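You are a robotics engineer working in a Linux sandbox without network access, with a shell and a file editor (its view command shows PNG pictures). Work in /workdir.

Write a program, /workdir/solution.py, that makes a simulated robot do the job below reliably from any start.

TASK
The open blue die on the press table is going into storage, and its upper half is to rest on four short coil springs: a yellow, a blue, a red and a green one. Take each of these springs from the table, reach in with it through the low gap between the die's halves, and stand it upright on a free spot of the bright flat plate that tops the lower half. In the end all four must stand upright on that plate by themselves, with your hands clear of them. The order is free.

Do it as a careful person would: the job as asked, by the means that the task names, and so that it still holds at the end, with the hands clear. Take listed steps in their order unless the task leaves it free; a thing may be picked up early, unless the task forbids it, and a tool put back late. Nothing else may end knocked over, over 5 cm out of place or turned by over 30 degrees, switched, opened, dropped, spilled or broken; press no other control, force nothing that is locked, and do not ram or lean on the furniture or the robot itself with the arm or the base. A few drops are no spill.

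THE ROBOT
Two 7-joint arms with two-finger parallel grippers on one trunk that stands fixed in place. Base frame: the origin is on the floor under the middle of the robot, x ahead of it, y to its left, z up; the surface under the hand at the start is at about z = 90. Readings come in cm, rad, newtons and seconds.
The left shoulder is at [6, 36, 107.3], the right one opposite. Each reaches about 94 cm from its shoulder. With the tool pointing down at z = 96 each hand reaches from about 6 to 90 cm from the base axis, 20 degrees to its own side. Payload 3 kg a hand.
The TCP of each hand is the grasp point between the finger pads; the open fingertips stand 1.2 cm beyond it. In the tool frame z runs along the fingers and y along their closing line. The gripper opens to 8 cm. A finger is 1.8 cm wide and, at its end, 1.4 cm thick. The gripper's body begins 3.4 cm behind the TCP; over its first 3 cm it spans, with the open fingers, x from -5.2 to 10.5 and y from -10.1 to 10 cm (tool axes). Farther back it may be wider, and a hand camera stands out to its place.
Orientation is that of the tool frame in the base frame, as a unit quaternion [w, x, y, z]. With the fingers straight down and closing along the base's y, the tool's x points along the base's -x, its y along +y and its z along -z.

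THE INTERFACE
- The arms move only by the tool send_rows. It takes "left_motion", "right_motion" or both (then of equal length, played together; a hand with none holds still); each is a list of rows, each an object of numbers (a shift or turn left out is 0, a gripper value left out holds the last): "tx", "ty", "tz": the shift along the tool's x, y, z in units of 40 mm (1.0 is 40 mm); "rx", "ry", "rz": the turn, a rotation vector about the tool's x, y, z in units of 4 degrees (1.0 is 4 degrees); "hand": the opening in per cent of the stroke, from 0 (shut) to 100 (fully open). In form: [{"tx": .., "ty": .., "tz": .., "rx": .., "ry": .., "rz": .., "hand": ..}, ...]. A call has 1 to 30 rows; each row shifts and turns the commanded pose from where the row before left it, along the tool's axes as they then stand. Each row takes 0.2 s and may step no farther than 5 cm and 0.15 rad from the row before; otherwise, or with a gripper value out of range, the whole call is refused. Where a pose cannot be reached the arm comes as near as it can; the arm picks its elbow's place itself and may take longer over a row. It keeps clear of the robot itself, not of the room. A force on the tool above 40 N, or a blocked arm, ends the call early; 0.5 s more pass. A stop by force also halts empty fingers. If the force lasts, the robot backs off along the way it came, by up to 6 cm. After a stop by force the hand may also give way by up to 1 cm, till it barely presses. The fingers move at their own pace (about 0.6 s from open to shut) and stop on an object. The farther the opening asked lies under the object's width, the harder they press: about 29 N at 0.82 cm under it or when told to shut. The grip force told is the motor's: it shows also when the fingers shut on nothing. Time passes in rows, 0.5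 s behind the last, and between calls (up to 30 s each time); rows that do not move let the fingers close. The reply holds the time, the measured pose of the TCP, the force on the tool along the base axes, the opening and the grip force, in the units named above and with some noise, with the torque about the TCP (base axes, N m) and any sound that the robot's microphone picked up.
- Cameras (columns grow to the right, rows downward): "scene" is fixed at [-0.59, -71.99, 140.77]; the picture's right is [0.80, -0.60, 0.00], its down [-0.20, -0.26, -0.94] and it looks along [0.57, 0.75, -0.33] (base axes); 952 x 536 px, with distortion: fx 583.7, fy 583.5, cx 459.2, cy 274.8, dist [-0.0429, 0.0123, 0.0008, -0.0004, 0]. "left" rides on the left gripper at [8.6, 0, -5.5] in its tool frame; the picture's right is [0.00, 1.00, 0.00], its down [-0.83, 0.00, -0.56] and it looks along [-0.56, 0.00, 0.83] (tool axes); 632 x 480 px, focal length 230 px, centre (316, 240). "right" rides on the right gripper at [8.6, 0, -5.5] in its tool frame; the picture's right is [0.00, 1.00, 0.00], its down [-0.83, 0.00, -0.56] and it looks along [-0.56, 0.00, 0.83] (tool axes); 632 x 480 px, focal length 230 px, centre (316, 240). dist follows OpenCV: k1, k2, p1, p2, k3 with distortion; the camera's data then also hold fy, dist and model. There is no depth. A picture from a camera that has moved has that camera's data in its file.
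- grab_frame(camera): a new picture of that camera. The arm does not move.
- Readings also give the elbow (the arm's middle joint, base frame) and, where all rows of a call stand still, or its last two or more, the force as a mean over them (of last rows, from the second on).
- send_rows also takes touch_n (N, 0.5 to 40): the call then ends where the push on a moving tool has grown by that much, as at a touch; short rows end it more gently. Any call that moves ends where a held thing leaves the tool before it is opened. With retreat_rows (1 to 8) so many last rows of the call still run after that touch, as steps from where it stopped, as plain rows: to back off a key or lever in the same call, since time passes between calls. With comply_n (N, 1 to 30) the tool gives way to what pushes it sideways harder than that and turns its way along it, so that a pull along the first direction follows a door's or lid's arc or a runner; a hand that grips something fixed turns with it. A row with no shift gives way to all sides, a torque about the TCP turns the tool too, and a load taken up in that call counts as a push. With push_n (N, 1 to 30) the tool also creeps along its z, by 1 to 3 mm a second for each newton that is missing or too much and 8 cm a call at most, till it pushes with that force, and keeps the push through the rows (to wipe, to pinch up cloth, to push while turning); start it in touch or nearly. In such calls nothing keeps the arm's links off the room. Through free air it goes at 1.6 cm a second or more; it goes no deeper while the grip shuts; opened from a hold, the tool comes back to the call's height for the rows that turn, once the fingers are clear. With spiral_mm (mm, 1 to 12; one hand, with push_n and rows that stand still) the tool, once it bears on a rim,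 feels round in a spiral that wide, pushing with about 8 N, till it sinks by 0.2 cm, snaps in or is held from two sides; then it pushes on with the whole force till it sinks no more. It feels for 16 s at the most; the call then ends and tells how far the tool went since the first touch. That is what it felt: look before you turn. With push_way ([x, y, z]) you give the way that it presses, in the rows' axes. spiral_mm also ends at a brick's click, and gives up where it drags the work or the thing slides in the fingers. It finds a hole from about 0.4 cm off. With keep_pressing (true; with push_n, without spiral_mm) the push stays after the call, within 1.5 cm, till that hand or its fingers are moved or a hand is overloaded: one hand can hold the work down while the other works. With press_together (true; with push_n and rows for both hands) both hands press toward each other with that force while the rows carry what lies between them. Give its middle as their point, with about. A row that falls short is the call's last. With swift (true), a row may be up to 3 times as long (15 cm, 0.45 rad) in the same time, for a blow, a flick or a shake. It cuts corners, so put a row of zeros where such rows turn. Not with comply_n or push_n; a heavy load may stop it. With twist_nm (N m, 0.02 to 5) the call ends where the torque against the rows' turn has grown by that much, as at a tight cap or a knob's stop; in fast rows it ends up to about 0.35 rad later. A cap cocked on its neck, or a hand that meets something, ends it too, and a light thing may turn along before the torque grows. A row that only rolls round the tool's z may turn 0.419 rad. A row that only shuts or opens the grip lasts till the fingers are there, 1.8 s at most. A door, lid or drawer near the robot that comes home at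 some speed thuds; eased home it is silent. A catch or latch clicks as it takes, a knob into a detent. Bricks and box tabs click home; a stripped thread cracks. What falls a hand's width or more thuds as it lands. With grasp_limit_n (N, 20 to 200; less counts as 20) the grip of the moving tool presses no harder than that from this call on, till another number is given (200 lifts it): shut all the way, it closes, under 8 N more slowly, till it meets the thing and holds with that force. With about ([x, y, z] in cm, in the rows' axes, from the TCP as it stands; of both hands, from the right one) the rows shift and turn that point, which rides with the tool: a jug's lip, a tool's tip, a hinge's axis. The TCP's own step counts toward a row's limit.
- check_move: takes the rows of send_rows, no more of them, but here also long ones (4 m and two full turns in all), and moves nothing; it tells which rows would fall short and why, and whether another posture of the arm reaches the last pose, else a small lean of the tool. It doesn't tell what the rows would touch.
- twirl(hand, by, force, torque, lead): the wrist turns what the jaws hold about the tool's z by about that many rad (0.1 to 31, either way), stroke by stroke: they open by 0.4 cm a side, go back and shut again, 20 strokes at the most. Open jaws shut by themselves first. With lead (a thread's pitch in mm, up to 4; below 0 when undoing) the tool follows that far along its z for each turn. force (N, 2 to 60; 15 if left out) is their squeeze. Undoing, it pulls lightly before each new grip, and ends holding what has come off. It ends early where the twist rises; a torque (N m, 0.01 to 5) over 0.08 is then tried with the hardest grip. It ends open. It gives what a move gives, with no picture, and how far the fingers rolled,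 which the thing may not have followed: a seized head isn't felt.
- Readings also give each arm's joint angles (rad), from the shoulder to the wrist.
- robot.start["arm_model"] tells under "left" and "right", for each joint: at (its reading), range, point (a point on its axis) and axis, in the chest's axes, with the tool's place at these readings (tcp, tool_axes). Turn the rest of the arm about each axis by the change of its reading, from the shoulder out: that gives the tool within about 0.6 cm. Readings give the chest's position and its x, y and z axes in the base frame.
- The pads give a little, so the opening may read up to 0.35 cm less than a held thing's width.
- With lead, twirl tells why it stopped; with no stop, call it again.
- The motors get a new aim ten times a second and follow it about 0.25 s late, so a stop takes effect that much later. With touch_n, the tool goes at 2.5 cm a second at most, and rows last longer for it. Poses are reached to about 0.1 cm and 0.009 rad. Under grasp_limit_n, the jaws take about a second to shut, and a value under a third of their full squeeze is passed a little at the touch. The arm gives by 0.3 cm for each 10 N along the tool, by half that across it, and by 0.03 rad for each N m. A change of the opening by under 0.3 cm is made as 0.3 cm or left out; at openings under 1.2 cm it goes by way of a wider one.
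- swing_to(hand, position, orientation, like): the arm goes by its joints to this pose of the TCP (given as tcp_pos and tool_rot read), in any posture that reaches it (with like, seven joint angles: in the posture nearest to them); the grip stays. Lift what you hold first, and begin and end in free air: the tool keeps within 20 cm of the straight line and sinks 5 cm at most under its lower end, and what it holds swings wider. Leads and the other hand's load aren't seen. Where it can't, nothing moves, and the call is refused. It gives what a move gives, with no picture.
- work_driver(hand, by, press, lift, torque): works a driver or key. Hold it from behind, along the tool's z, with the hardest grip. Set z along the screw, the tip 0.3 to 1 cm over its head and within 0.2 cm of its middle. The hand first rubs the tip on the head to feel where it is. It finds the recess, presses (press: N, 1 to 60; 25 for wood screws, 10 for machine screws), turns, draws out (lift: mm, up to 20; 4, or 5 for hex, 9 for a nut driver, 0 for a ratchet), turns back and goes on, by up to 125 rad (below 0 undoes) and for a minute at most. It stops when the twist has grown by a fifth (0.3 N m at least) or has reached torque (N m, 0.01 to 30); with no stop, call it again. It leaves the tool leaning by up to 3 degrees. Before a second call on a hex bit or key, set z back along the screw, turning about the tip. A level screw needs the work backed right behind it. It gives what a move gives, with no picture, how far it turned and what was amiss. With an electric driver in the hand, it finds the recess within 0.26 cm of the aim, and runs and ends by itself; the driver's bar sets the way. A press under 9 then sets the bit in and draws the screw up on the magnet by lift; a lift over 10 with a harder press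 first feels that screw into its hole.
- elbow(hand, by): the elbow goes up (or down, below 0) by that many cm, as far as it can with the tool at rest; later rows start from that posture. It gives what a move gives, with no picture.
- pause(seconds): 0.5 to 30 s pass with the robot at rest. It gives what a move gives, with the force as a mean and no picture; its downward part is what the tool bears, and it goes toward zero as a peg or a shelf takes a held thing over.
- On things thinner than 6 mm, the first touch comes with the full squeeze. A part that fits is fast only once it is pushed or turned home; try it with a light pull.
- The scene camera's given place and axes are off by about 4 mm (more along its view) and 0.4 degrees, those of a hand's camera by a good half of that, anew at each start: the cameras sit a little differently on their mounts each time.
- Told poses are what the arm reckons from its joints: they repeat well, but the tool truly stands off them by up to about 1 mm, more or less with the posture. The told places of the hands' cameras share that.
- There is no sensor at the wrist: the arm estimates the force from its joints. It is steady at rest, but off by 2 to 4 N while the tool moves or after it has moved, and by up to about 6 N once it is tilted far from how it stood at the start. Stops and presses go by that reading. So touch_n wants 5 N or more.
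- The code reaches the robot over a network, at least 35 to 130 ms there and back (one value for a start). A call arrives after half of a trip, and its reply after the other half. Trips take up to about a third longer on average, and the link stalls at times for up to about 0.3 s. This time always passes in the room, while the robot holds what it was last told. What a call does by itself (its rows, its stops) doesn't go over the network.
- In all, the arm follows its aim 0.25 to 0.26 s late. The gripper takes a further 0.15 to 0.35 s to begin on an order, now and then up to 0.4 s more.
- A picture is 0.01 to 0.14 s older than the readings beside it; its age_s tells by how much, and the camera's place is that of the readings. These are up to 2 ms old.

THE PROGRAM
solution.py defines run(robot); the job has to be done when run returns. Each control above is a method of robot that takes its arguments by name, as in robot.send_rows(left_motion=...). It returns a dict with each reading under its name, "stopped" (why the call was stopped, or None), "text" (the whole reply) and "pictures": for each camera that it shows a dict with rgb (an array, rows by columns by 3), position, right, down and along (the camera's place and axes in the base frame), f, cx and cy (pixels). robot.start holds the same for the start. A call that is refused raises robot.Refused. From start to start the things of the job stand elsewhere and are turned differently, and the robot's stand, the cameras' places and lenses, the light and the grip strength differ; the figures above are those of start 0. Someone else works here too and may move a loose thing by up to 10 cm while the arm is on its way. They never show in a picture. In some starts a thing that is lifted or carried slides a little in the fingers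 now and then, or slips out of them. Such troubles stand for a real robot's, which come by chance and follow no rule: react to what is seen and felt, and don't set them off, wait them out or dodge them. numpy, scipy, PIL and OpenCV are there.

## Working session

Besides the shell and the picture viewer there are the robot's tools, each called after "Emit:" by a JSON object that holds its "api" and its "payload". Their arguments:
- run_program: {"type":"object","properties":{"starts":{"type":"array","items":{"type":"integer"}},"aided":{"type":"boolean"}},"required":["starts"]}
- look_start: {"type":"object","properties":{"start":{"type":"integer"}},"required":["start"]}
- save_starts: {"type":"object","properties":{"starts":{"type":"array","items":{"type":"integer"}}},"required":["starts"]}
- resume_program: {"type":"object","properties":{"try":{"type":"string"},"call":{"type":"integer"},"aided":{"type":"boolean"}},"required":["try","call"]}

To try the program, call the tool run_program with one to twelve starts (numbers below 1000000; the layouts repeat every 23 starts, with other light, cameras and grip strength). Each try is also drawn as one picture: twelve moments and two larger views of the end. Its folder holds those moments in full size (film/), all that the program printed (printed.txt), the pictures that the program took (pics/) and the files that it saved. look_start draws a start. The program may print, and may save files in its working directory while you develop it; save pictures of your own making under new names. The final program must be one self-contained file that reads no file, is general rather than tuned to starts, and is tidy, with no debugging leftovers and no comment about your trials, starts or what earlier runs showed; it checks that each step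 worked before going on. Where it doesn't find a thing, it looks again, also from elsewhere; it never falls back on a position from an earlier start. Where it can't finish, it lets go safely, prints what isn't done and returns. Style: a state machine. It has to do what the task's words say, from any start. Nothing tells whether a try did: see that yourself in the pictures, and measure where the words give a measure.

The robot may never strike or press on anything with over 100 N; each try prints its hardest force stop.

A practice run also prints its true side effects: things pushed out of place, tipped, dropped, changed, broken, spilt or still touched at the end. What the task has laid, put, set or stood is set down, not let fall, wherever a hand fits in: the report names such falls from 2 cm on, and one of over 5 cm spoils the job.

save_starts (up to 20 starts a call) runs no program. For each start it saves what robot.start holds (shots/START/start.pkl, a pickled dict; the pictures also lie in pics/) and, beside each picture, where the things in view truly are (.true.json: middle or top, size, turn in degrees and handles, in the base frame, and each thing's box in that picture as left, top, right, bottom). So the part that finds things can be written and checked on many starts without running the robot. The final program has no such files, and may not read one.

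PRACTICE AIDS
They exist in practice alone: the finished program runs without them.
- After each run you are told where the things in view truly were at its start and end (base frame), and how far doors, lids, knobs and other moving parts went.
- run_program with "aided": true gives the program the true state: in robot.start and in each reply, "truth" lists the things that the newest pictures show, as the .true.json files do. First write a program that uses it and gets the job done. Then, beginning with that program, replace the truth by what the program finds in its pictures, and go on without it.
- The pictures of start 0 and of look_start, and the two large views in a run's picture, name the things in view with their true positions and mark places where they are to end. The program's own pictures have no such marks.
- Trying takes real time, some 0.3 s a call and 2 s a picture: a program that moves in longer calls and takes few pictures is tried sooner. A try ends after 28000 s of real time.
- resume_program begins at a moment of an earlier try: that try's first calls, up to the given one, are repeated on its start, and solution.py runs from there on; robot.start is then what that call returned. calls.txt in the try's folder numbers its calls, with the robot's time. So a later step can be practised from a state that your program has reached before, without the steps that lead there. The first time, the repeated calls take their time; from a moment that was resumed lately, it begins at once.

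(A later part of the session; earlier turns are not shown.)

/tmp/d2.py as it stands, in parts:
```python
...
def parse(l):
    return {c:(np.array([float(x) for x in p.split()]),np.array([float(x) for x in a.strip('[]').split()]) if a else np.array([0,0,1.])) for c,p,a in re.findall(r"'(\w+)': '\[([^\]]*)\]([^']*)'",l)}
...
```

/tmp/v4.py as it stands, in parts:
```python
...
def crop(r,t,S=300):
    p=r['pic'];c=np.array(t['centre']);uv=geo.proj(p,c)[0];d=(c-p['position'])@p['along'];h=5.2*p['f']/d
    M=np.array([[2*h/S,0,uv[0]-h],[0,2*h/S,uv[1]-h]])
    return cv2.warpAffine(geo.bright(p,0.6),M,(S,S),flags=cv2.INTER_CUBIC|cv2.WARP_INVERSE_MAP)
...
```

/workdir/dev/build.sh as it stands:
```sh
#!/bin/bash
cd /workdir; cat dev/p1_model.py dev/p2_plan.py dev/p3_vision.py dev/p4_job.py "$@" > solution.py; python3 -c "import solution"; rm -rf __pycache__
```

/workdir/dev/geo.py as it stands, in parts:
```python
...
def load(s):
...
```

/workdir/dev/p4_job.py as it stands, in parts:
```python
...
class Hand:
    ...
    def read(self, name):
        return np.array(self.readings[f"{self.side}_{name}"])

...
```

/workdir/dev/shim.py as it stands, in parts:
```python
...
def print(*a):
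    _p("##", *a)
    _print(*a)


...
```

```bash
cd /workdir; sed -n 800,1175p solution.py
```

```text
        self.readings = self.robot.send_rows(**{f"{self.side}_motion": rows}, **options)
        return self.readings["stopped"]

    def slide(self, poses, step=2.0, **options):
        """Moves along straight pieces; tells why it was stopped, if it was."""
        rows = rows_between(self.pose, trace([self.pose] + list(poses), step)[1:])
        for first in range(0, len(rows), 30):
            stopped = self.send(rows[first:first + 30], **options)
            if stopped:
                return stopped
        return None

    def go(self, *poses, **options):
        """Moves along straight pieces and makes sure of having arrived."""
        stopped = self.slide(poses, **options)
        if stopped or np.linalg.norm(self.pose.pos - poses[-1].pos) > 0.6:
            raise Trouble(f"the {self.side} hand did not arrive, {(stopped or 'out of reach').split(';')[0]}")

    def swing(self, joints):
        pos, rot = self.arm.tool_poses(joints[None])[0]
        self.readings = self.robot.swing_to(
            hand=self.side, position=pos.tolist(), like=joints.tolist(),
            orientation=np.roll(Rotation.from_matrix(rot).as_quat(), 1).tolist())
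        if self.readings["stopped"] or np.linalg.norm(self.pose.pos - pos) > 1:
            raise Trouble(f"the {self.side} arm did not finish its swing")

    def open_to(self, width):
        if abs(width - self.width) > 0.3:
            self.send([{"hand": 100 * width / 8}])

    def look(self):
        picture = self.robot.grab_frame(camera=self.side)["pictures"][self.side]
        return View(picture, self.pose, self.width)


# ---------------------------------------------------------------- the job

MOST_TRIES, MOST_TROUBLES = 16, 80   # for one hand and one spring; in all
HUNCH = 8                            # the weight of a guess at a fallen spring's top
LOOKOUTS = ((-45, 0), (-45, 24), (-45, -24), (-32, 10), (-32, -10), (-42, 48), (-42, -48))


def reversed_spring(spring):
    return spring._replace(axis=-spring.axis)


def turned_like(spring, before):
    """Points a spring's axis toward its likely top: one that topples falls top first."""
    lead = before.axis
    if is_upright(before) and not is_upright(spring):
        lead = (spring.centre - before.centre) * before.axis[2]
    return reversed_spring(spring) if spring.axis @ lead < -0.5 else spring


class Job:
    """The state machine: each state is a method that returns the next state."""

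    def __init__(self, robot):
        self.robot = robot
        self.hands = [Hand(robot, side) for side in ("right", "left")]
        self.hand = self.hands[0]    # the one at work; the other is parked
        self.die = None
        self.springs = {}            # colour: where that spring was last seen or felt
        self.sureness = dict.fromkeys(COLOURS, np.inf)   # that its axis points to its top
        self.missing = set(COLOURS)  # springs that have to be looked for
        self.stood = set()           # springs that were stood on the plate
        self.rounds = defaultdict(Counter)
        self.colour = None           # of the spring being worked on
        self.plan = NO_PLAN
        self.goal = None             # for which the hand has left the free air
        self.grip = None             # in which the spring is held
        self.seat = None             # where the camera first saw it in the hand

    # ---- what is known

    @property
    def tries(self):
        """Counts by hand and colour; they begin anew when another spring is out of the way."""
        return self.rounds[len(self.stood)]

    def is_placed(self, colour):
        return colour in self.stood - self.missing

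    def is_holding(self):
        return 1.7 * RADIUS < self.hand.width < self.grip.opening - 0.5

    def open_tasks(self):
        return [(hand, colour) for hand, colour in product(self.hands, COLOURS)
                if not self.is_placed(colour) and self.tries[hand, colour] < MOST_TRIES]

    def other(self, hand):
        return self.hands[hand is self.hands[0]]

    def room(self, hand, without=None):
        springs = [self.springs[colour] for colour in COLOURS if colour not in self.missing and colour != without]
        return Room(hand.arm, self.die, springs, self.other(hand).arm.balls(PARK_POSTURE[None])[0])

    def note(self, view):
        """Takes the places of the springs still to do from a picture; tells which it shows."""
        seen = set()
        for colour in [colour for colour in COLOURS if not self.is_placed(colour)]:
            before = self.springs.get(colour)
            if colour in self.stood and stands_there(view, colour, before):
                seen.add(colour)
            elif spring := find_spring(view, colour, self.die, upright=before is None or is_upright(before)):
                self.springs[colour] = turned_like(spring, before or spring)
                if is_upright(spring) != is_upright(before or spring):
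                    self.sureness[colour] = HUNCH
                self.stood.discard(colour)
                seen.add(colour)
        self.missing -= seen
        return seen

    def inspect(self):
        """Makes sure that the spring sits in the fingers as it did, and weighs which end is its top."""
        view = self.hand.look()
        spring = held_spring(view, self.colour)
        if spring is None:
            raise Trouble(f"the {self.colour} spring does not sit straight in the fingers")
        seat = view.pose.rot.T @ (spring.centre - view.pose.pos)
        if self.seat is None:
            self.seat = seat if np.linalg.norm(seat - SEATED.centre) < 2 * CARRY_GAP else SEATED.centre
        if np.linalg.norm(seat - self.seat) > CARRY_GAP - 0.1:
            raise Trouble(f"the {self.colour} spring has slid in the fingers")
        self.sureness[self.colour] += facing(self.grip) * top_evidence(view, spring)
        if self.sureness[self.colour] < 0:
            self.sureness[self.colour] *= -1
            self.grip = self.grip._replace(seat=reversed_spring(self.grip.seat))

    # ---- moves

    def employ(self, hand):
        if hand is not self.hand:
            self.travel(PARK_POSTURE)
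            self.hand = hand

    def travel(self, posture):
        """Swings the empty hand's arm to a posture through free air."""
        if np.abs(self.hand.joints - posture).max() > 0.1:
            clearance, route = plan_route(self.room(self.hand), self.hand.joints, posture)
            if clearance < 0:
                raise Trouble(f"the {self.hand.side} arm has no free way")
            for joints in route:
                self.hand.swing(joints)

    def look_from(self, x, y):
        """Takes a picture from high over a place before the die and notes it; None if that is out of reach."""
        place = self.die.to_base((min(x, CLEAR_X), y, 104))
        plan = best(plan_reach(self.room(self.hand), place, yaw, STANDING_GRIP) for yaw in fan(60, 20))
        if plan.quality <= 0:
            return None
        self.travel(plan.posture)
        view = self.hand.look()
        self.note(view)
        return view

    def back_out(self):
        """Returns to free air along the way to the goal."""
        if self.goal:
            way, here = way_to(self.die, self.goal, self.grip is not None), self.hand.pose.pos
            detours = [np.linalg.norm(here - a.pos) + np.linalg.norm(here - b.pos) - np.linalg.norm(a.pos - b.pos)
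                       for a, b in zip(way, way[1:])]
            self.hand.go(*way[np.argmin(detours)::-1])
            self.goal = None

    def lower(self):
        """Lowers the spring from the goal till it bears, or till the surface has pushed it up in the fingers.

        A touch that comes too early is felt for again.
        """
        for _ in range(2):
            self.hand.slide([lifted(self.goal, -2 * CARRY_GAP)], step=0.12, touch_n=5)
            if self.goal.pos[2] - self.hand.pose.pos[2] > CARRY_GAP / 2:
                return

    def release(self):
        """Lets go of the spring where it rests and backs out."""
        if not self.is_holding():
            raise Trouble(f"the {self.colour} spring has left the fingers")
        self.springs[self.colour] = carried(lifted(self.goal, -CARRY_GAP), self.grip.seat)
        self.hand.open_to(self.grip.opening)
        self.grip = None
        self.back_out()

    def unload(self):
        """Sets the spring down right where the hand is."""
        hand = self.hand
        hand.slide([lifted(hand.pose, TABLE_Z - hand.pose.pos[2])], step=0.5, touch_n=6)
        self.goal = lifted(hand.pose, CARRY_GAP)
        self.release()

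    # ---- states

    def survey(self):
        """Finds the die and the springs, then makes room for one arm to work."""
        views = [View(self.robot.start["pictures"][hand.side], hand.pose, hand.width) for hand in self.hands]
        for _ in range(3):
            self.die = find_die(views)
            if self.die:
                break
            for hand in self.hands:
                hand.go(Pose(hand.pose.pos + hand.arm.flip * (-3, -4, 0), hand.pose.rot))
            views = [hand.look() for hand in self.hands]
        else:
            print("The die is not to be seen.")
            return None
        for view in views:
            self.note(view)
        for hand in self.hands:
            hand.go(*hand.arm.tool_poses(PARK_POSTURE[None]), step=3)
            hand.open_to(STANDING_GRIP.opening)
        return self.choose

    def search(self):
        """Looks over the table and the plate from several places; after that it is the other hand's turn.

        Paint that only peeps out from behind something is looked at again from right above.
        """
        sought = {colour for _, colour in self.open_tasks()} & self.missing
        for lookout in LOOKOUTS:
            view = self.look_from(*lookout)
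            for colour in sorted(sought):
                if view and colour in self.missing and (place := glimpse(view, colour, self.die)) is not None:
                    self.look_from(*self.die.to_own(place)[:2])
            sought &= self.missing
            if not sought:
                return self.choose
        self.tries.update({(self.hand, colour): MOST_TRIES // 2 for colour in sought})
        self.employ(self.other(self.hand))
        return self.choose

    def choose(self):
        """Picks the spring and the hand that have most room."""
        tasks = self.open_tasks()
        if not tasks:
            return self.finish
        if any(colour in self.missing for _, colour in tasks):
            return self.search
        options = []
        for hand, colour in tasks:
            room, spring = self.room(hand, colour), self.springs[colour]
            plan = plan_pick(room, spring)
            if plan.quality < 0.25 and free_spots(room):
                fetch = plan_fetch(room, spring)
                plan = best([plan, fetch._replace(quality=0.25 * fetch.quality)])
            liking = (1.1 if hand is self.hand else 1) - 0.004 * abs(self.die.to_own(spring.centre)[1])
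            options.append((plan.quality * liking * 0.93 ** self.tries[hand, colour], hand, colour, plan))
        merit, hand, self.colour, self.plan = max(options, key=lambda option: option[0])
        if merit <= 0:
            self.missing.update(colour for _, colour in tasks)
            self.tries.update(dict.fromkeys(tasks, MOST_TRIES // 2))
            return self.choose
        self.tries[hand, self.colour] += 1
        self.employ(hand)
        return self.approach

    def approach(self):
        """Comes near the spring, looks again, and puts the fingers round it."""
        hand, colour, (_, way, posture, grip) = self.hand, self.colour, self.plan
        planned = self.springs[colour]
        self.travel(posture)
        hand.open_to(grip.opening)
        self.goal = way[-1]
        hand.go(way[-2])
        if colour not in self.note(hand.look()):
            self.missing.add(colour)
            raise Trouble(f"the {colour} spring is not to be seen")
        spring = self.springs[colour]
        if np.linalg.norm(spring.centre - planned.centre) > 1.5 or spring.axis @ planned.axis < 0.95:
            raise Trouble(f"the {colour} spring is not as it was")
        turn = 0 if is_upright(spring) else yaw_of(spring.axis) - yaw_of(planned.axis)
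        goal = seating(spring.centre, Rotation.from_rotvec(turn * UP).as_matrix() @ self.goal.rot, grip)
        way = way_to(self.die, goal, False)[-2:]
        if self.room(hand, colour).hand_gap(trace(way, 2), outline(grip, False)) < 0:
            raise Trouble(f"there is no room round the {colour} spring")
        self.goal = goal
        hand.go(*way, touch_n=10)
        return self.take

    def take(self):
        """Grips the spring and lifts it."""
        self.grip, self.seat = self.plan.grip, None
        self.hand.open_to(0)
        if not self.is_holding():
            raise Trouble(f"the fingers missed the {self.colour} spring")
        if self.grip.pitch == PITCH:
            self.inspect()
        self.back_out()
        return self.carry

    def carry(self):
        """Brings the spring low over the table to the front of the die, if it is held so that it can stand."""
        self.plan = plan_place(self.room(self.hand, self.colour), self.hand.joints)
        if not facing(self.grip) or self.plan.quality <= 0:
            return self.put_down
        self.hand.go(*self.plan.way[:2])
        self.inspect()
        return self.enter if facing(self.grip) > 0 else self.put_down

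    def enter(self):
        """Brings the spring up and over the plate, checks how it sits, and reaches in with it."""
        gate, over, near, self.goal = self.plan.way[2:]
        self.hand.go(gate, over)
        self.inspect()
        if facing(self.grip) < 0:
            raise Trouble(f"the {self.colour} spring is the wrong way up")
        self.hand.go(near, self.goal, touch_n=9)
        return self.place

    def place(self):
        """Stands the spring on the plate and checks that all springs there stand."""
        self.lower()
        self.release()
        self.stood.add(self.colour)
        view = self.hand.look()
        self.missing.update(colour for colour in self.stood if not stands_there(view, colour, self.springs[colour]))
        return self.choose

    def put_down(self):
        """Puts the spring back on the table, to take it anew. One that has slid down bears early."""
        hand = self.hand
        self.plan = plan_put_down(self.room(hand, self.colour), hand.joints, self.grip)
        if self.plan.quality <= 0:
            self.unload()
            return self.choose
        hand.go(*self.plan.way[:2])
        self.goal = self.plan.way[-1]
        if not hand.slide([self.goal], touch_n=9):
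            self.lower()
        elif hand.pose.pos[2] - self.goal.pos[2] > LENGTH - 2:
            raise Trouble(f"something is in the way of the {self.colour} spring")
        self.release()
        return self.choose

    def recover(self):
        """After any trouble: back to free air, and on from what the hand feels."""
        hand = self.hand
        if self.grip:
            hand.open_to(0)   # fingers that have just lost a spring may still be closing
        if self.grip and not self.is_holding():
            self.springs[self.colour] = carried(hand.pose, self.grip.seat)
            self.sureness[self.colour] = HUNCH
            self.missing.add(self.colour)
            hand.open_to(self.grip.opening)
            self.grip = None
            self.goal = self.goal or at_height(hand.pose, 0)
        try:
            self.back_out()
        finally:
            self.goal = None
        return self.put_down if self.grip else self.choose

    def finish(self):
        """Leaves the hand empty and clear of the die."""
        if self.grip:
            self.unload()
        self.travel(PARK_POSTURE)
        return None

    def run(self):
        state, troubles = self.survey, 0
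        while state:
            try:
                state = state()
            except (Trouble, self.robot.Refused) as trouble:
                print(f"Trouble: {trouble}.")
                troubles += 1
                if self.die is None or state == self.finish:
                    break
                state = self.recover if troubles < MOST_TROUBLES else self.finish
        undone = [colour for colour in COLOURS if not self.is_placed(colour)]
        print(f"Not on the plate: {', '.join(undone)}." if undone else "All four springs stand on the plate.")


def run(robot):
    Job(robot).run()
```

```bash
cd /workdir; python3 - <<'E'
import re
p='dev/p4_job.py'
s=open(p).read()
s=s.replace("        self.rounds = defaultdict(Counter)\n","        self.rounds = defaultdict(Counter)               # tries, for each number of springs stood\n")
open(p,'w').write(s)
E
dev/build.sh
awk 'length>120{print FILENAME": "FNR": "length}' solution.py
python3 - <<'E'
import ast,re,collections
src=open('/workdir/solution.py').read()
t=ast.parse(src)
names=set()
for n in ast.walk(t):
    if isinstance(n,(ast.FunctionDef,ast.ClassDef)): names.add(n.name)
    if isinstance(n,ast.Name) and isinstance(n.ctx,ast.Store): names.add(n.id)
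    if isinstance(n,ast.Attribute) and isinstance(n.ctx,ast.Store): names.add(n.attr)
    if isinstance(n,ast.alias): names.add(n.asname or n.name)
    if isinstance(n,ast.arg): names.add(n.arg)
for n in sorted(names):
    if len(re.findall(r'\b'+re.escape(n)+r'\b',src))<2: print('once',n)
E
grep -n -i -E "open\(|pickle|truth|trial|start [0-9]|debug" solution.py; cp solution.py dev/final_c.py; md5sum solution.py
```

```text
65ea7ac161920ca9c6115ce003580bbc  solution.py
```

Emit:
{"api": "run_program", "payload": {"starts": [160,161,162,163,164,165,166,167,168,169]}}

```text
start 160: the program ran to its end; ended at 161 s after 71 calls; force stops 0; side effects: none; picture: runs/040_start160/film.png
truly, at the start (base frame, cm): short die spring middle [41.5, 30.2, 93.2], turned -103.0 degrees; die nest top [83.0, 8.0, 111.0], turned -90.0 degrees; short die spring middle [42.3, -9.2, 93.2], turned -35.0 degrees; short die spring middle [41.1, 19.6, 93.2], turned 144.0 degrees; short die spring middle [43.0, 12.5, 93.2], turned -175.0 degrees
truly, at the end (base frame, cm): short die spring middle [72.2, 8.2, 114.2], turned -93.0 degrees; die nest top [83.0, 8.0, 111.0], turned -90.0 degrees; short die spring middle [74.7, 1.3, 114.2], turned -20.0 degrees; short die spring middle [74.6, 15.2, 114.2], turned 160.0 degrees; short die spring middle [78.0, 8.3, 114.2], turned 147.0 degrees
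truly, parts that move: die lifter pad slides from 0 (shut) to 52 (open) mm: -0 at the start, -0 to -0 on the way, -0 at the end
All four springs stand on the plate.

start 161: the program ran to its end; ended at 453 s after 217 calls; force stops 0; side effects: spring tipped; spring is still touched; picture: runs/040_start161/film.png
truly, at the start (base frame, cm): short die spring middle [43.9, 21.8, 93.2], turned 24.0 degrees; die nest top [83.0, 3.0, 111.0], turned -90.0 degrees; short die spring middle [44.3, -29.2, 93.2], turned -147.0 degrees; short die spring middle [42.7, 7.5, 93.2], turned 71.0 degrees; short die spring middle [44.3, -11.0, 93.2], turned 128.0 degrees
truly, at the end (base frame, cm): short die spring middle [75.0, 10.1, 114.2], turned 173.0 degrees; die nest top [83.0, 3.0, 111.0], turned -90.0 degrees; short die spring middle [-7.3, -1.8, 75.8], turned 95.0 degrees; short die spring middle [78.8, 3.1, 114.2], turned 63.0 degrees; short die spring middle [75.4, -3.9, 114.2], turned 143.0 degrees
truly, parts that move: die lifter pad slides from 0 (shut) to 52 (open) mm: -0 at the start, -0 to -0 on the way, -0 at the end
Trouble: the right hand did not arrive, stopped in row 13 (right hand): the held thing left the tool.
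Trouble: the yellow spring has slid in the fingers.
Trouble: the yellow spring is not as it was.
Trouble: the green spring is not as it was.
Trouble: the left hand did not arrive, stopped in row 14 (left hand): the held thing left the tool.
Not on the plate: green.

start 162: the program ran to its end; ended at 158 s after 71 calls; force stops 0; side effects: none; picture: runs/040_start162/film.png
truly, at the start (base frame, cm): short die spring middle [43.0, 17.8, 93.2], turned -85.0 degrees; die nest top [83.0, -2.0, 111.0], turned -90.0 degrees; short die spring middle [41.5, -16.1, 93.2], turned -72.0 degrees; short die spring middle [42.2, 0.3, 93.2], turned -24.0 degrees; short die spring middle [43.0, -8.6, 93.2], turned -90.0 degrees
truly, at the end (base frame, cm): short die spring middle [72.3, -1.7, 114.2], turned -84.0 degrees; die nest top [83.0, -2.0, 111.0], turned -90.0 degrees; short die spring middle [74.8, 5.4, 114.2], turned -7.0 degrees; short die spring middle [78.5, -1.7, 114.2], turned -33.0 degrees; short die spring middle [75.2, -8.8, 114.2], turned -83.0 degrees
truly, parts that move: die lifter pad slides from 0 (shut) to 52 (open) mm: -0 at the start, -0 to -0 on the way, -0 at the end
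All four springs stand on the plate.

start 163: the program ran to its end; ended at 165 s after 71 calls; force stops 0; side effects: none; picture: runs/040_start163/film.png
truly, at the start (base frame, cm): short die spring middle [40.2, 29.3, 93.2], turned -87.0 degrees; die nest top [78.0, 3.0, 111.0], turned -90.0 degrees; short die spring middle [40.0, -25.4, 93.2], turned -150.0 degrees; short die spring middle [39.1, 12.0, 93.2], turned 121.0 degrees; short die spring middle [39.9, -10.0, 93.2], turned 103.0 degrees
truly, at the end (base frame, cm): short die spring middle [70.3, 10.2, 114.2], turned -96.0 degrees; die nest top [78.0, 3.0, 111.0], turned -90.0 degrees; short die spring middle [67.8, 3.2, 114.2], turned -80.0 degrees; short die spring middle [74.0, 3.2, 114.2], turned 113.0 degrees; short die spring middle [70.3, -3.8, 114.2], turned 129.0 degrees
truly, parts that move: die lifter pad slides from 0 (shut) to 52 (open) mm: -0 at the start, -0 to -0 on the way, -0 at the end
All four springs stand on the plate.

start 164: the program ran to its end; ended at 500 s after 226 calls; force stops 0; side effects: none; picture: runs/040_start164/film.png
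truly, at the start (base frame, cm): short die spring middle [38.3, 25.5, 93.2], turned 117.0 degrees; die nest top [78.0, -2.0, 111.0], turned -90.0 degrees; short die spring middle [37.8, -30.8, 93.2], turned -157.0 degrees; short die spring middle [39.5, 3.8, 93.2], turned -112.0 degrees; short die spring middle [38.2, -15.3, 93.2], turned 27.0 degrees
truly, at the end (base frame, cm): short die spring middle [67.6, -2.0, 114.2], turned -113.0 degrees; die nest top [78.0, -2.0, 111.0], turned -90.0 degrees; short die spring middle [70.0, -8.8, 114.2], turned -140.0 degrees; short die spring middle [70.1, 5.0, 114.2], turned -52.0 degrees; short die spring middle [73.5, -1.8, 114.2], turned 28.0 degrees
truly, parts that move: die lifter pad slides from 0 (shut) to 52 (open) mm: -0 at the start, -0 to -0 on the way, -0 at the end
Trouble: the blue spring has slid in the fingers.
Trouble: the blue spring is not as it was.
Trouble: the left hand did not arrive, stopped in row 8 (left hand): the held thing left the tool.
Trouble: the red spring has slid in the fingers.
Trouble: the blue spring is not as it was.
Trouble: the left hand did not arrive, stopped in row 2 (left hand): the held thing left the tool.
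Trouble: the yellow spring is not as it was.
Trouble: the left hand did not arrive, stopped in row 7 (left hand): the held thing left the tool.
Trouble: the right hand did not arrive, stopped in row 5 (right hand): the held thing left the tool.
All four springs stand on the plate.

start 165: the program ran to its end; ended at 153 s after 71 calls; force stops 0; side effects: none; picture: runs/040_start165/film.png
truly, at the start (base frame, cm): short die spring middle [39.0, 8.4, 93.2], turned -109.0 degrees; die nest top [78.0, 3.0, 111.0], turned -90.0 degrees; short die spring middle [39.0, -25.1, 93.2], turned -143.0 degrees; short die spring middle [39.5, -4.9, 93.2], turned 159.0 degrees; short die spring middle [38.3, -11.1, 93.2], turned -91.0 degrees
truly, at the end (base frame, cm): short die spring middle [73.8, 3.5, 114.2], turned -117.0 degrees; die nest top [78.0, 3.0, 111.0], turned -90.0 degrees; short die spring middle [67.7, 3.5, 114.2], turned -72.0 degrees; short die spring middle [70.1, -3.6, 114.2], turned -166.0 degrees; short die spring middle [70.2, 10.5, 114.2], turned -35.0 degrees
truly, parts that move: die lifter pad slides from 0 (shut) to 52 (open) mm: -0 at the start, -0 to -0 on the way, -0 at the end
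All four springs stand on the plate.

start 166: the program ran to its end; ended at 234 s after 104 calls; force stops 0; side effects: none; picture: runs/040_start166/film.png
truly, at the start (base frame, cm): short die spring middle [47.0, 28.2, 93.2], turned 118.0 degrees; die nest top [88.0, -2.0, 111.0], turned -90.0 degrees; short die spring middle [45.3, -27.9, 93.2], turned -121.0 degrees; short die spring middle [46.0, 5.7, 93.2], turned 151.0 degrees; short die spring middle [46.5, -10.7, 93.2], turned -66.0 degrees; clamp nut middle [66.2, 32.2, 94.6], turned -90.0 degrees
truly, at the end (base frame, cm): short die spring middle [77.7, -1.6, 114.2], turned 68.0 degrees; die nest top [88.0, -2.0, 111.0], turned -90.0 degrees; short die spring middle [79.9, 5.4, 114.2], turned -52.0 degrees; short die spring middle [80.2, -8.6, 114.2], turned 143.0 degrees; short die spring middle [83.8, -1.6, 114.2], turned -59.0 degrees
truly, parts that move: die lifter pad slides from 0 (shut) to 52 (open) mm: -0 at the start, -0 to -0 on the way, -0 at the end
Trouble: the green spring has slid in the fingers.
Trouble: the left hand did not arrive, stopped in row 4 (left hand): the held thing left the tool.
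All four springs stand on the plate.

start 167: the program ran to its end; ended at 246 s after 121 calls; force stops 0; side effects: none; picture: runs/040_start167/film.png
truly, at the start (base frame, cm): short die spring middle [44.3, 26.6, 93.2], turned -159.0 degrees; die nest top [83.0, 3.0, 111.0], turned -90.0 degrees; short die spring middle [46.5, -26.1, 93.2], turned -166.0 degrees; short die spring middle [45.3, 13.7, 93.2], turned -57.0 degrees; short die spring middle [45.9, -3.9, 93.2], turned -177.0 degrees
truly, at the end (base frame, cm): short die spring middle [75.3, 10.3, 114.2], turned -142.0 degrees; die nest top [83.0, 3.0, 111.0], turned -90.0 degrees; short die spring middle [73.3, 3.3, 114.2], turned -124.0 degrees; short die spring middle [79.1, 3.3, 114.2], turned -77.0 degrees; short die spring middle [75.3, -3.7, 114.2], turned 169.0 degrees
truly, parts that move: die lifter pad slides from 0 (shut) to 52 (open) mm: -0 at the start, -0 to -0 on the way, -0 at the end
Trouble: the green spring has slid in the fingers.
Trouble: the green spring has slid in the fingers.
Trouble: the green spring has slid in the fingers.
Trouble: the green spring is not as it was.
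All four springs stand on the plate.

start 168: the program ran to its end; ended at 159 s after 71 calls; force stops 0; side effects: none; picture: runs/040_start168/film.png
truly, at the start (base frame, cm): short die spring middle [36.1, 34.2, 93.2], turned 83.0 degrees; die nest top [78.0, 8.0, 111.0], turned -90.0 degrees; short die spring middle [38.0, -19.5, 93.2], turned 48.0 degrees; short die spring middle [36.5, 14.6, 93.2], turned -97.0 degrees; short die spring middle [36.9, -3.1, 93.2], turned -129.0 degrees
truly, at the end (base frame, cm): short die spring middle [69.9, 15.2, 114.2], turned 57.0 degrees; die nest top [78.0, 8.0, 111.0], turned -90.0 degrees; short die spring middle [67.5, 8.2, 114.2], turned 112.0 degrees; short die spring middle [73.5, 8.2, 114.2], turned -102.0 degrees; short die spring middle [69.9, 1.3, 114.2], turned -127.0 degrees
truly, parts that move: die lifter pad slides from 0 (shut) to 52 (open) mm: -0 at the start, -0 to -0 on the way, -0 at the end
All four springs stand on the plate.

start 169: the program ran to its end; ended at 388 s after 181 calls; force stops 0; side effects: none; picture: runs/040_start169/film.png
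truly, at the start (base frame, cm): short die spring middle [39.4, 26.0, 93.2], turned -48.0 degrees; die nest top [78.0, -2.0, 111.0], turned -90.0 degrees; short die spring middle [38.8, -16.9, 93.2], turned 150.0 degrees; short die spring middle [40.2, 5.9, 93.2], turned -5.0 degrees; short die spring middle [39.8, -10.1, 93.2], turned -98.0 degrees
truly, at the end (base frame, cm): short die spring middle [68.0, -2.2, 114.2], turned -22.0 degrees; short die spring middle [74.0, -2.0, 114.2], turned -163.0 degrees; short die spring middle [70.5, 4.8, 114.2], turned 173.0 degrees; short die spring middle [70.6, -9.1, 114.2], turned -90.0 degrees
truly, parts that move: die lifter pad slides from 0 (shut) to 52 (open) mm: -0 at the start, -0 to -0 on the way, -0 at the end
Trouble: the right hand did not arrive, stopped in row 5 (right hand): the held thing left the tool.
Trouble: the right hand did not arrive, stopped in row 6 (right hand): the held thing left the tool.
Trouble: the blue spring is not as it was.
Trouble: the right hand did not arrive, stopped in row 12 (right hand): the held thing left the tool.
Trouble: the right hand did not arrive, stopped in row 24 (right hand): the held thing left the tool.
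Trouble: the left hand did not arrive, stopped in row 4 (left hand): the held thing left the tool.
Trouble: the left hand did not arrive, stopped in row 2 (left hand): the held thing left the tool.
All four springs stand on the plate.
```

View /workdir/runs/040_start161/film.png

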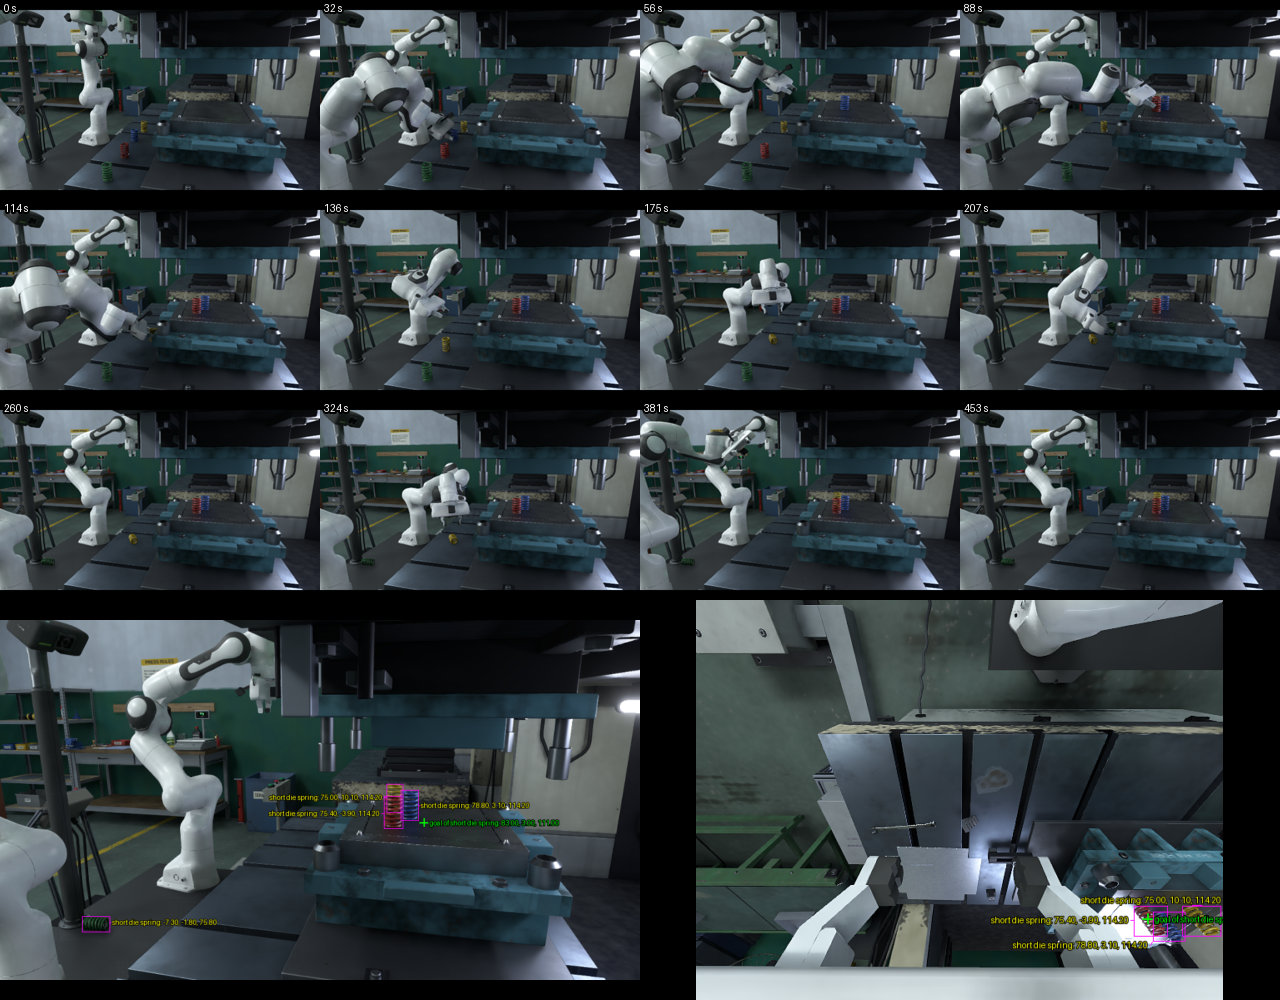

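View /workdir/runs/040_start169/film.png

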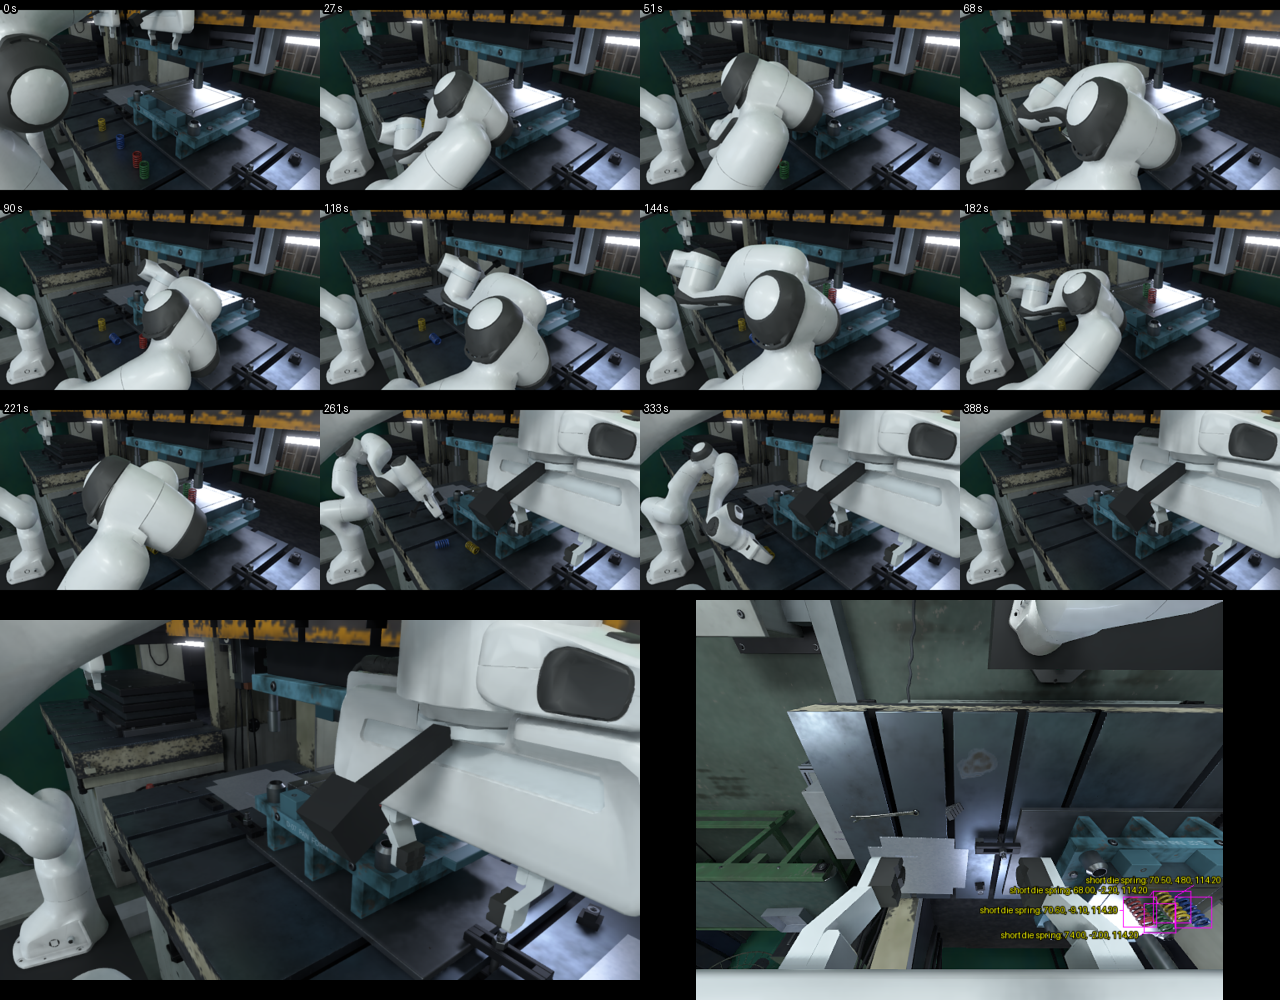

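```bash
cd /workdir; ls runs/040_start161 runs/040_start161/film; grep -n -i -B6 -A3 "left the tool" runs/040_start161/calls.txt | cut -c1-260 | tail -40; head -5 runs/040_start161/calls.txt | cut -c1-300
```

```text
runs/040_start161:
calls.txt
film
film.png
pics
printed.txt
solution.py

runs/040_start161/film:
00_0s.png
01_32s.png
02_56s.png
03_88s.png
04_114s.png
05_136s.png
06_175s.png
07_207s.png
08_260s.png
09_324s.png
10_381s.png
11_453s.png
1 4.5 s send_rows
2 5.7 s send_rows
3 9.5 s send_rows
4 10.8 s send_rows
5 23.7 s swing_to
```

```bash
cd /workdir; awk '$2>195 && $2<275' runs/040_start161/calls.txt | tr '\n' ';'; echo; ls runs/040_start161/pics | grep png | tr '\n' ' '; python3 - <<'E'
import json,glob
for f in sorted(glob.glob('/workdir/runs/040_start161/pics/*.json')):
    if 'true' in f: continue
    d=json.load(open(f))
    print(f.split('/')[-1], [round(x,1) for x in d['position']], [round(x,2) for x in d['along']])
E
```

```text
80 195.2 s send_rows;81 195.3 s grab_frame;82 199.6 s send_rows;83 201.4 s send_rows;84 201.5 s grab_frame;85 202.5 s send_rows;86 207.4 s send_rows;87 207.5 s grab_frame;88 210.7 s send_rows;89 212.2 s send_rows;90 213.4 s send_rows;91 214.8 s swing_to;92 214.9 s grab_frame;93 216.5 s swing_to;94 216.7 s grab_frame;95 219.3 s swing_to;96 219.5 s grab_frame;97 222.2 s swing_to;98 222.3 s grab_frame;99 224.1 s swing_to;100 224.2 s grab_frame;101 227.5 s swing_to;102 227.6 s grab_frame;103 231.1 s swing_to;104 235.1 s swing_to;105 239.4 s swing_to;106 242.0 s swing_to;107 242.2 s grab_frame;108 244.4 s swing_to;109 244.5 s grab_frame;110 247.2 s swing_to;111 247.4 s grab_frame;112 249.5 s swing_to;113 249.6 s grab_frame;114 251.8 s swing_to;115 251.9 s grab_frame;116 255.5 s swing_to;117 259.5 s swing_to;118 263.8 s swing_to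;119 266.5 s swing_to;120 266.6 s grab_frame;121 268.4 s swing_to;122 268.5 s grab_frame;123 271.2 s swing_to;124 271.3 s grab_frame;125 274.1 s swing_to;126 274.2 s grab_frame;
000_left.png 000_right.png 000_scene.png 011_right.png 015_right.png 019_right.png 021_right.png 028_right.png 032_right.png 036_right.png 040_right.png 042_right.png 049_right.png 053_right.png 057_right.png 061_right.png 067_right.png 075_left.png 079_left.png 082_left.png 095_left.png 100_left.png 105_left.png 108_left.png 112_left.png 117_left.png 119_left.png 122_left.png 124_left.png 126_left.png 128_left.png 134_right.png 137_right.png 139_right.png 141_right.png 143_right.png 149_left.png 151_left.png 153_left.png 156_left.png 158_left.png 160_left.png 166_right.png 168_right.png 170_right.png 172_right.png 174_right.png 183_left.png 188_left.png 191_left.png 196_left.png 198_left.png 200_left.png 203_left.png 205_left.png 207_left.png 209_left.png 215_right.png 217_right.png 219_right.png 221_right.png 223_right.png 229_left.png 231_left.png 233_left.png 235_left.png 237_left.png 239_left.png 245_right.png 247_right.png 249_right.png 251_right.png 253_right.png 000_left.json [30.4, 13.1, 148.4] [0.56, -0.0, -0.83]
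000_right.json [22.8, -11.8, 150.3] [0.56, -0.0, -0.83]
000_scene.json [78.4, -93.8, 136.4] [-0.22, 0.95, -0.22]
011_right.json [41.5, 7.2, 111.7] [0.43, -0.0, -0.9]
015_right.json [41.5, 7.7, 103.3] [0.43, 0.0, -0.9]
019_right.json [52.5, 5.5, 106.3] [0.43, -0.03, -0.9]
021_right.json [67.4, 4.2, 128.7] [0.44, -0.03, -0.9]
028_right.json [52.5, 5.3, 128.7] [0.44, -0.03, -0.9]
032_right.json [43.2, -10.2, 111.7] [0.37, -0.22, -0.9]
036_right.json [43.1, -10.1, 103.3] [0.38, -0.22, -0.9]
040_right.json [52.7, 2.3, 106.2] [0.41, -0.11, -0.9]
042_right.json [67.6, -1.6, 128.7] [0.42, -0.12, -0.9]
049_right.json [52.6, 2.1, 128.7] [0.42, -0.11, -0.9]
053_right.json [42.6, 21.9, 111.7] [0.44, 0.0, -0.9]
057_right.json [42.6, 21.9, 103.3] [0.43, -0.01, -0.9]
061_right.json [52.6, 4.1, 106.3] [0.42, 0.11, -0.9]
067_right.json [37.0, 3.1, 130.1] [0.43, -0.0, -0.9]
075_left.json [41.2, -4.5, 112.0] [0.43, -0.0, -0.9]
079_left.json [41.7, -4.7, 103.5] [0.44, -0.0, -0.9]
082_left.json [52.6, 4.1, 106.6] [0.42, 0.11, -0.9]
095_left.json [39.0, 11.8, 101.5] [0.45, -0.79, -0.43]
100_left.json [43.3, -31.6, 111.9] [0.44, -0.0, -0.9]
105_left.json [43.5, -29.3, 112.0] [0.43, -0.0, -0.9]
108_left.json [43.6, -29.4, 103.4] [0.43, 0.0, -0.9]
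112_left.json [52.6, 4.0, 109.2] [0.42, 0.11, -0.9]
117_left.json [37.1, 2.7, 130.2] [0.41, 0.15, -0.9]
119_left.json [37.4, 26.1, 130.2] [0.22, 0.37, -0.9]
122_left.json [37.2, -21.1, 130.2] [0.43, -0.0, -0.9]
124_left.json [50.0, 12.7, 130.2] [0.41, 0.15, -0.9]
126_left.json [50.1, -6.9, 130.2] [0.43, -0.0, -0.9]
128_left.json [40.5, -44.3, 130.2] [0.33, -0.28, -0.9]
134_right.json [37.0, 3.2, 130.1] [0.43, -0.0, -0.9]
137_right.json [36.9, 26.8, 130.1] [0.41, 0.15, -0.9]
139_right.json [37.5, -20.0, 130.1] [0.22, -0.38, -0.9]
141_right.json [49.8, 13.2, 130.1] [0.44, -0.0, -0.9]
143_right.json [50.0, -6.8, 130.1] [0.43, -0.0, -0.9]
149_left.json [37.1, 2.6, 130.2] [0.41, 0.15, -0.9]
151_left.json [37.4, 26.1, 130.3] [0.22, 0.37, -0.9]
153_left.json [37.1, -21.0, 130.3] [0.43, 0.0, -0.9]
156_left.json [50.0, 12.7, 130.2] [0.41, 0.14, -0.9]
158_left.json [50.1, -7.0, 130.2] [0.44, 0.0, -0.9]
160_left.json [40.5, -44.3, 130.2] [0.33, -0.28, -0.9]
166_right.json [36.9, 3.1, 130.1] [0.43, -0.0, -0.9]
168_right.json [36.9, 26.7, 130.1] [0.41, 0.15, -0.9]
170_right.json [37.6, -20.0, 130.1] [0.22, -0.37, -0.9]
172_right.json [49.9, 13.2, 130.1] [0.43, -0.0, -0.9]
174_right.json [50.0, -6.8, 130.1] [0.43, -0.0, -0.9]
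183_left.json [37.3, 14.7, 101.4] [0.43, -0.79, -0.44]
188_left.json [52.6, 4.0, 106.5] [0.42, 0.12, -0.9]
191_left.json [67.7, 8.0, 128.8] [0.42, 0.11, -0.9]
196_left.json [52.7, 4.0, 128.9] [0.42, 0.11, -0.9]
198_left.json [37.1, 2.6, 130.2] [0.41, 0.15, -0.9]
200_left.json [37.4, 26.1, 130.2] [0.22, 0.37, -0.9]
203_left.json [37.1, -21.0, 130.2] [0.44, -0.0, -0.9]
205_left.json [50.1, 12.8, 130.3] [0.41, 0.14, -0.9]
207_left.json [50.0, -7.0, 130.2] [0.43, -0.0, -0.9]
209_left.json [40.5, -44.4, 130.2] [0.33, -0.28, -0.9]
215_right.json [36.9, 3.1, 130.0] [0.44, 0.0, -0.9]
217_right.json [36.9, 26.8, 130.1] [0.41, 0.15, -0.9]
219_right.json [37.5, -20.1, 130.1] [0.22, -0.38, -0.9]
221_right.json [49.9, 13.2, 130.1] [0.43, -0.0, -0.9]
223_right.json [50.0, -6.8, 130.1] [0.43, -0.0, -0.9]
229_left.json [37.1, 2.7, 130.3] [0.41, 0.15, -0.9]
231_left.json [37.4, 26.1, 130.2] [0.22, 0.37, -0.9]
233_left.json [37.1, -21.0, 130.3] [0.44, -0.0, -0.9]
235_left.json [50.0, 12.7, 130.2] [0.41, 0.15, -0.9]
237_left.json [50.0, -7.0, 130.2] [0.44, 0.0, -0.9]
239_left.json [40.5, -44.3, 130.2] [0.33, -0.28, -0.9]
245_right.json [37.0, 3.1, 130.1] [0.44, -0.0, -0.9]
247_right.json [36.9, 26.7, 130.1] [0.41, 0.14, -0.9]
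249_right.json [37.5, -20.0, 130.1] [0.22, -0.38, -0.9]
251_right.json [49.9, 13.1, 130.1] [0.43, -0.0, -0.9]
253_right.json [50.0, -6.8, 130.1] [0.44, -0.0, -0.9]
```

```bash
cd /workdir; ls -d runs/*start107 runs/*start131 runs/*start151 runs/*start153 runs/*start143; python3 - <<'E'
from PIL import Image
import glob
ims=[]
for s in (107,131,151,153):
    f=sorted(glob.glob(f'/workdir/runs/*start{s}/film.png'))[0]
    im=Image.open(f); print(f,im.size)
    ims.append(im.crop((0,600,1280,1000)))
W=Image.new('RGB',(1280,1600))
for i,im in enumerate(ims): W.paste(im,(0,400*i))
W.save('/tmp/fails.png')
E
ls dev /tmp/*.py | head -100
```

```text
runs/011_start107
runs/012_start107
runs/013_start107
runs/017_start131
runs/018_start143
runs/019_start143
runs/021_start151
runs/021_start153
runs/022_start153
runs/023_start153
runs/024_start153
runs/025_start151
runs/026_start131
runs/027_start151
runs/028_start131
runs/029_start153
runs/030_start153
runs/031_start131
runs/032_start151
runs/033_start131
runs/034_start143
runs/034_start151
runs/034_start153
runs/037_start151
/workdir/runs/011_start107/film.png (1280, 1000)
/workdir/runs/017_start131/film.png (1280, 1000)
/workdir/runs/021_start151/film.png (1280, 1000)
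/workdir/runs/021_start153/film.png (1280, 1000)
/tmp/a1.py
/tmp/a2.py
/tmp/c1.py
/tmp/d1.py
/tmp/d2.py
/tmp/die1.py
/tmp/die2.py
/tmp/dr.py
/tmp/dr2.py
/tmp/dr3.py
/tmp/drop.py
/tmp/drop2.py
/tmp/e1.py
/tmp/e10.py
/tmp/e11.py
/tmp/e12.py
/tmp/e2.py
/tmp/e3.py
/tmp/e4.py
/tmp/e5.py
/tmp/e6.py
/tmp/e7.py
/tmp/e8.py
/tmp/e9.py
/tmp/exp141.py
/tmp/expf.py
/tmp/expg.py
/tmp/gl.py
/tmp/l.py
/tmp/m1.py
/tmp/mode.py
/tmp/mv.py
/tmp/reg.py
/tmp/reg2.py
/tmp/reg3.py
/tmp/reg4.py
/tmp/reg5.py
/tmp/res1.py
/tmp/s1.py
/tmp/s2.py
/tmp/s3.py
/tmp/s4.py
/tmp/s5.py
/tmp/s6.py
/tmp/summ.py
/tmp/t.py
/tmp/t1.py
/tmp/t2.py
/tmp/t3.py
/tmp/t4.py
/tmp/t5.py
/tmp/t6.py
/tmp/t7.py
/tmp/t8.py
/tmp/v1.py
/tmp/v2.py
/tmp/v3.py
/tmp/v4.py
/tmp/v5.py
/tmp/v6.py
/tmp/var.py
/tmp/wb.py
/tmp/wb2.py
/tmp/z1.py

dev:
a.png
b.png
build.sh
ends.py
exp.py
exp2.py
exp_common.py
final_a.py
final_b.py
final_c.py
geo.py
kin.py
lib.py
logs.py
m_right.png
m_scene.png
mont.py
p1_model.py
p2_old.py
p2_plan.py
p2_v2.py
p2_v3.py
p3_aided.py
p3_v2.py
p3_v3.py
p3_v4.py
p3_vision.py
p4_job.py
p4_v2.py
p4_v3.py
p4_v4.py
shim.py
shim_fault.py
shim_flip.py
```

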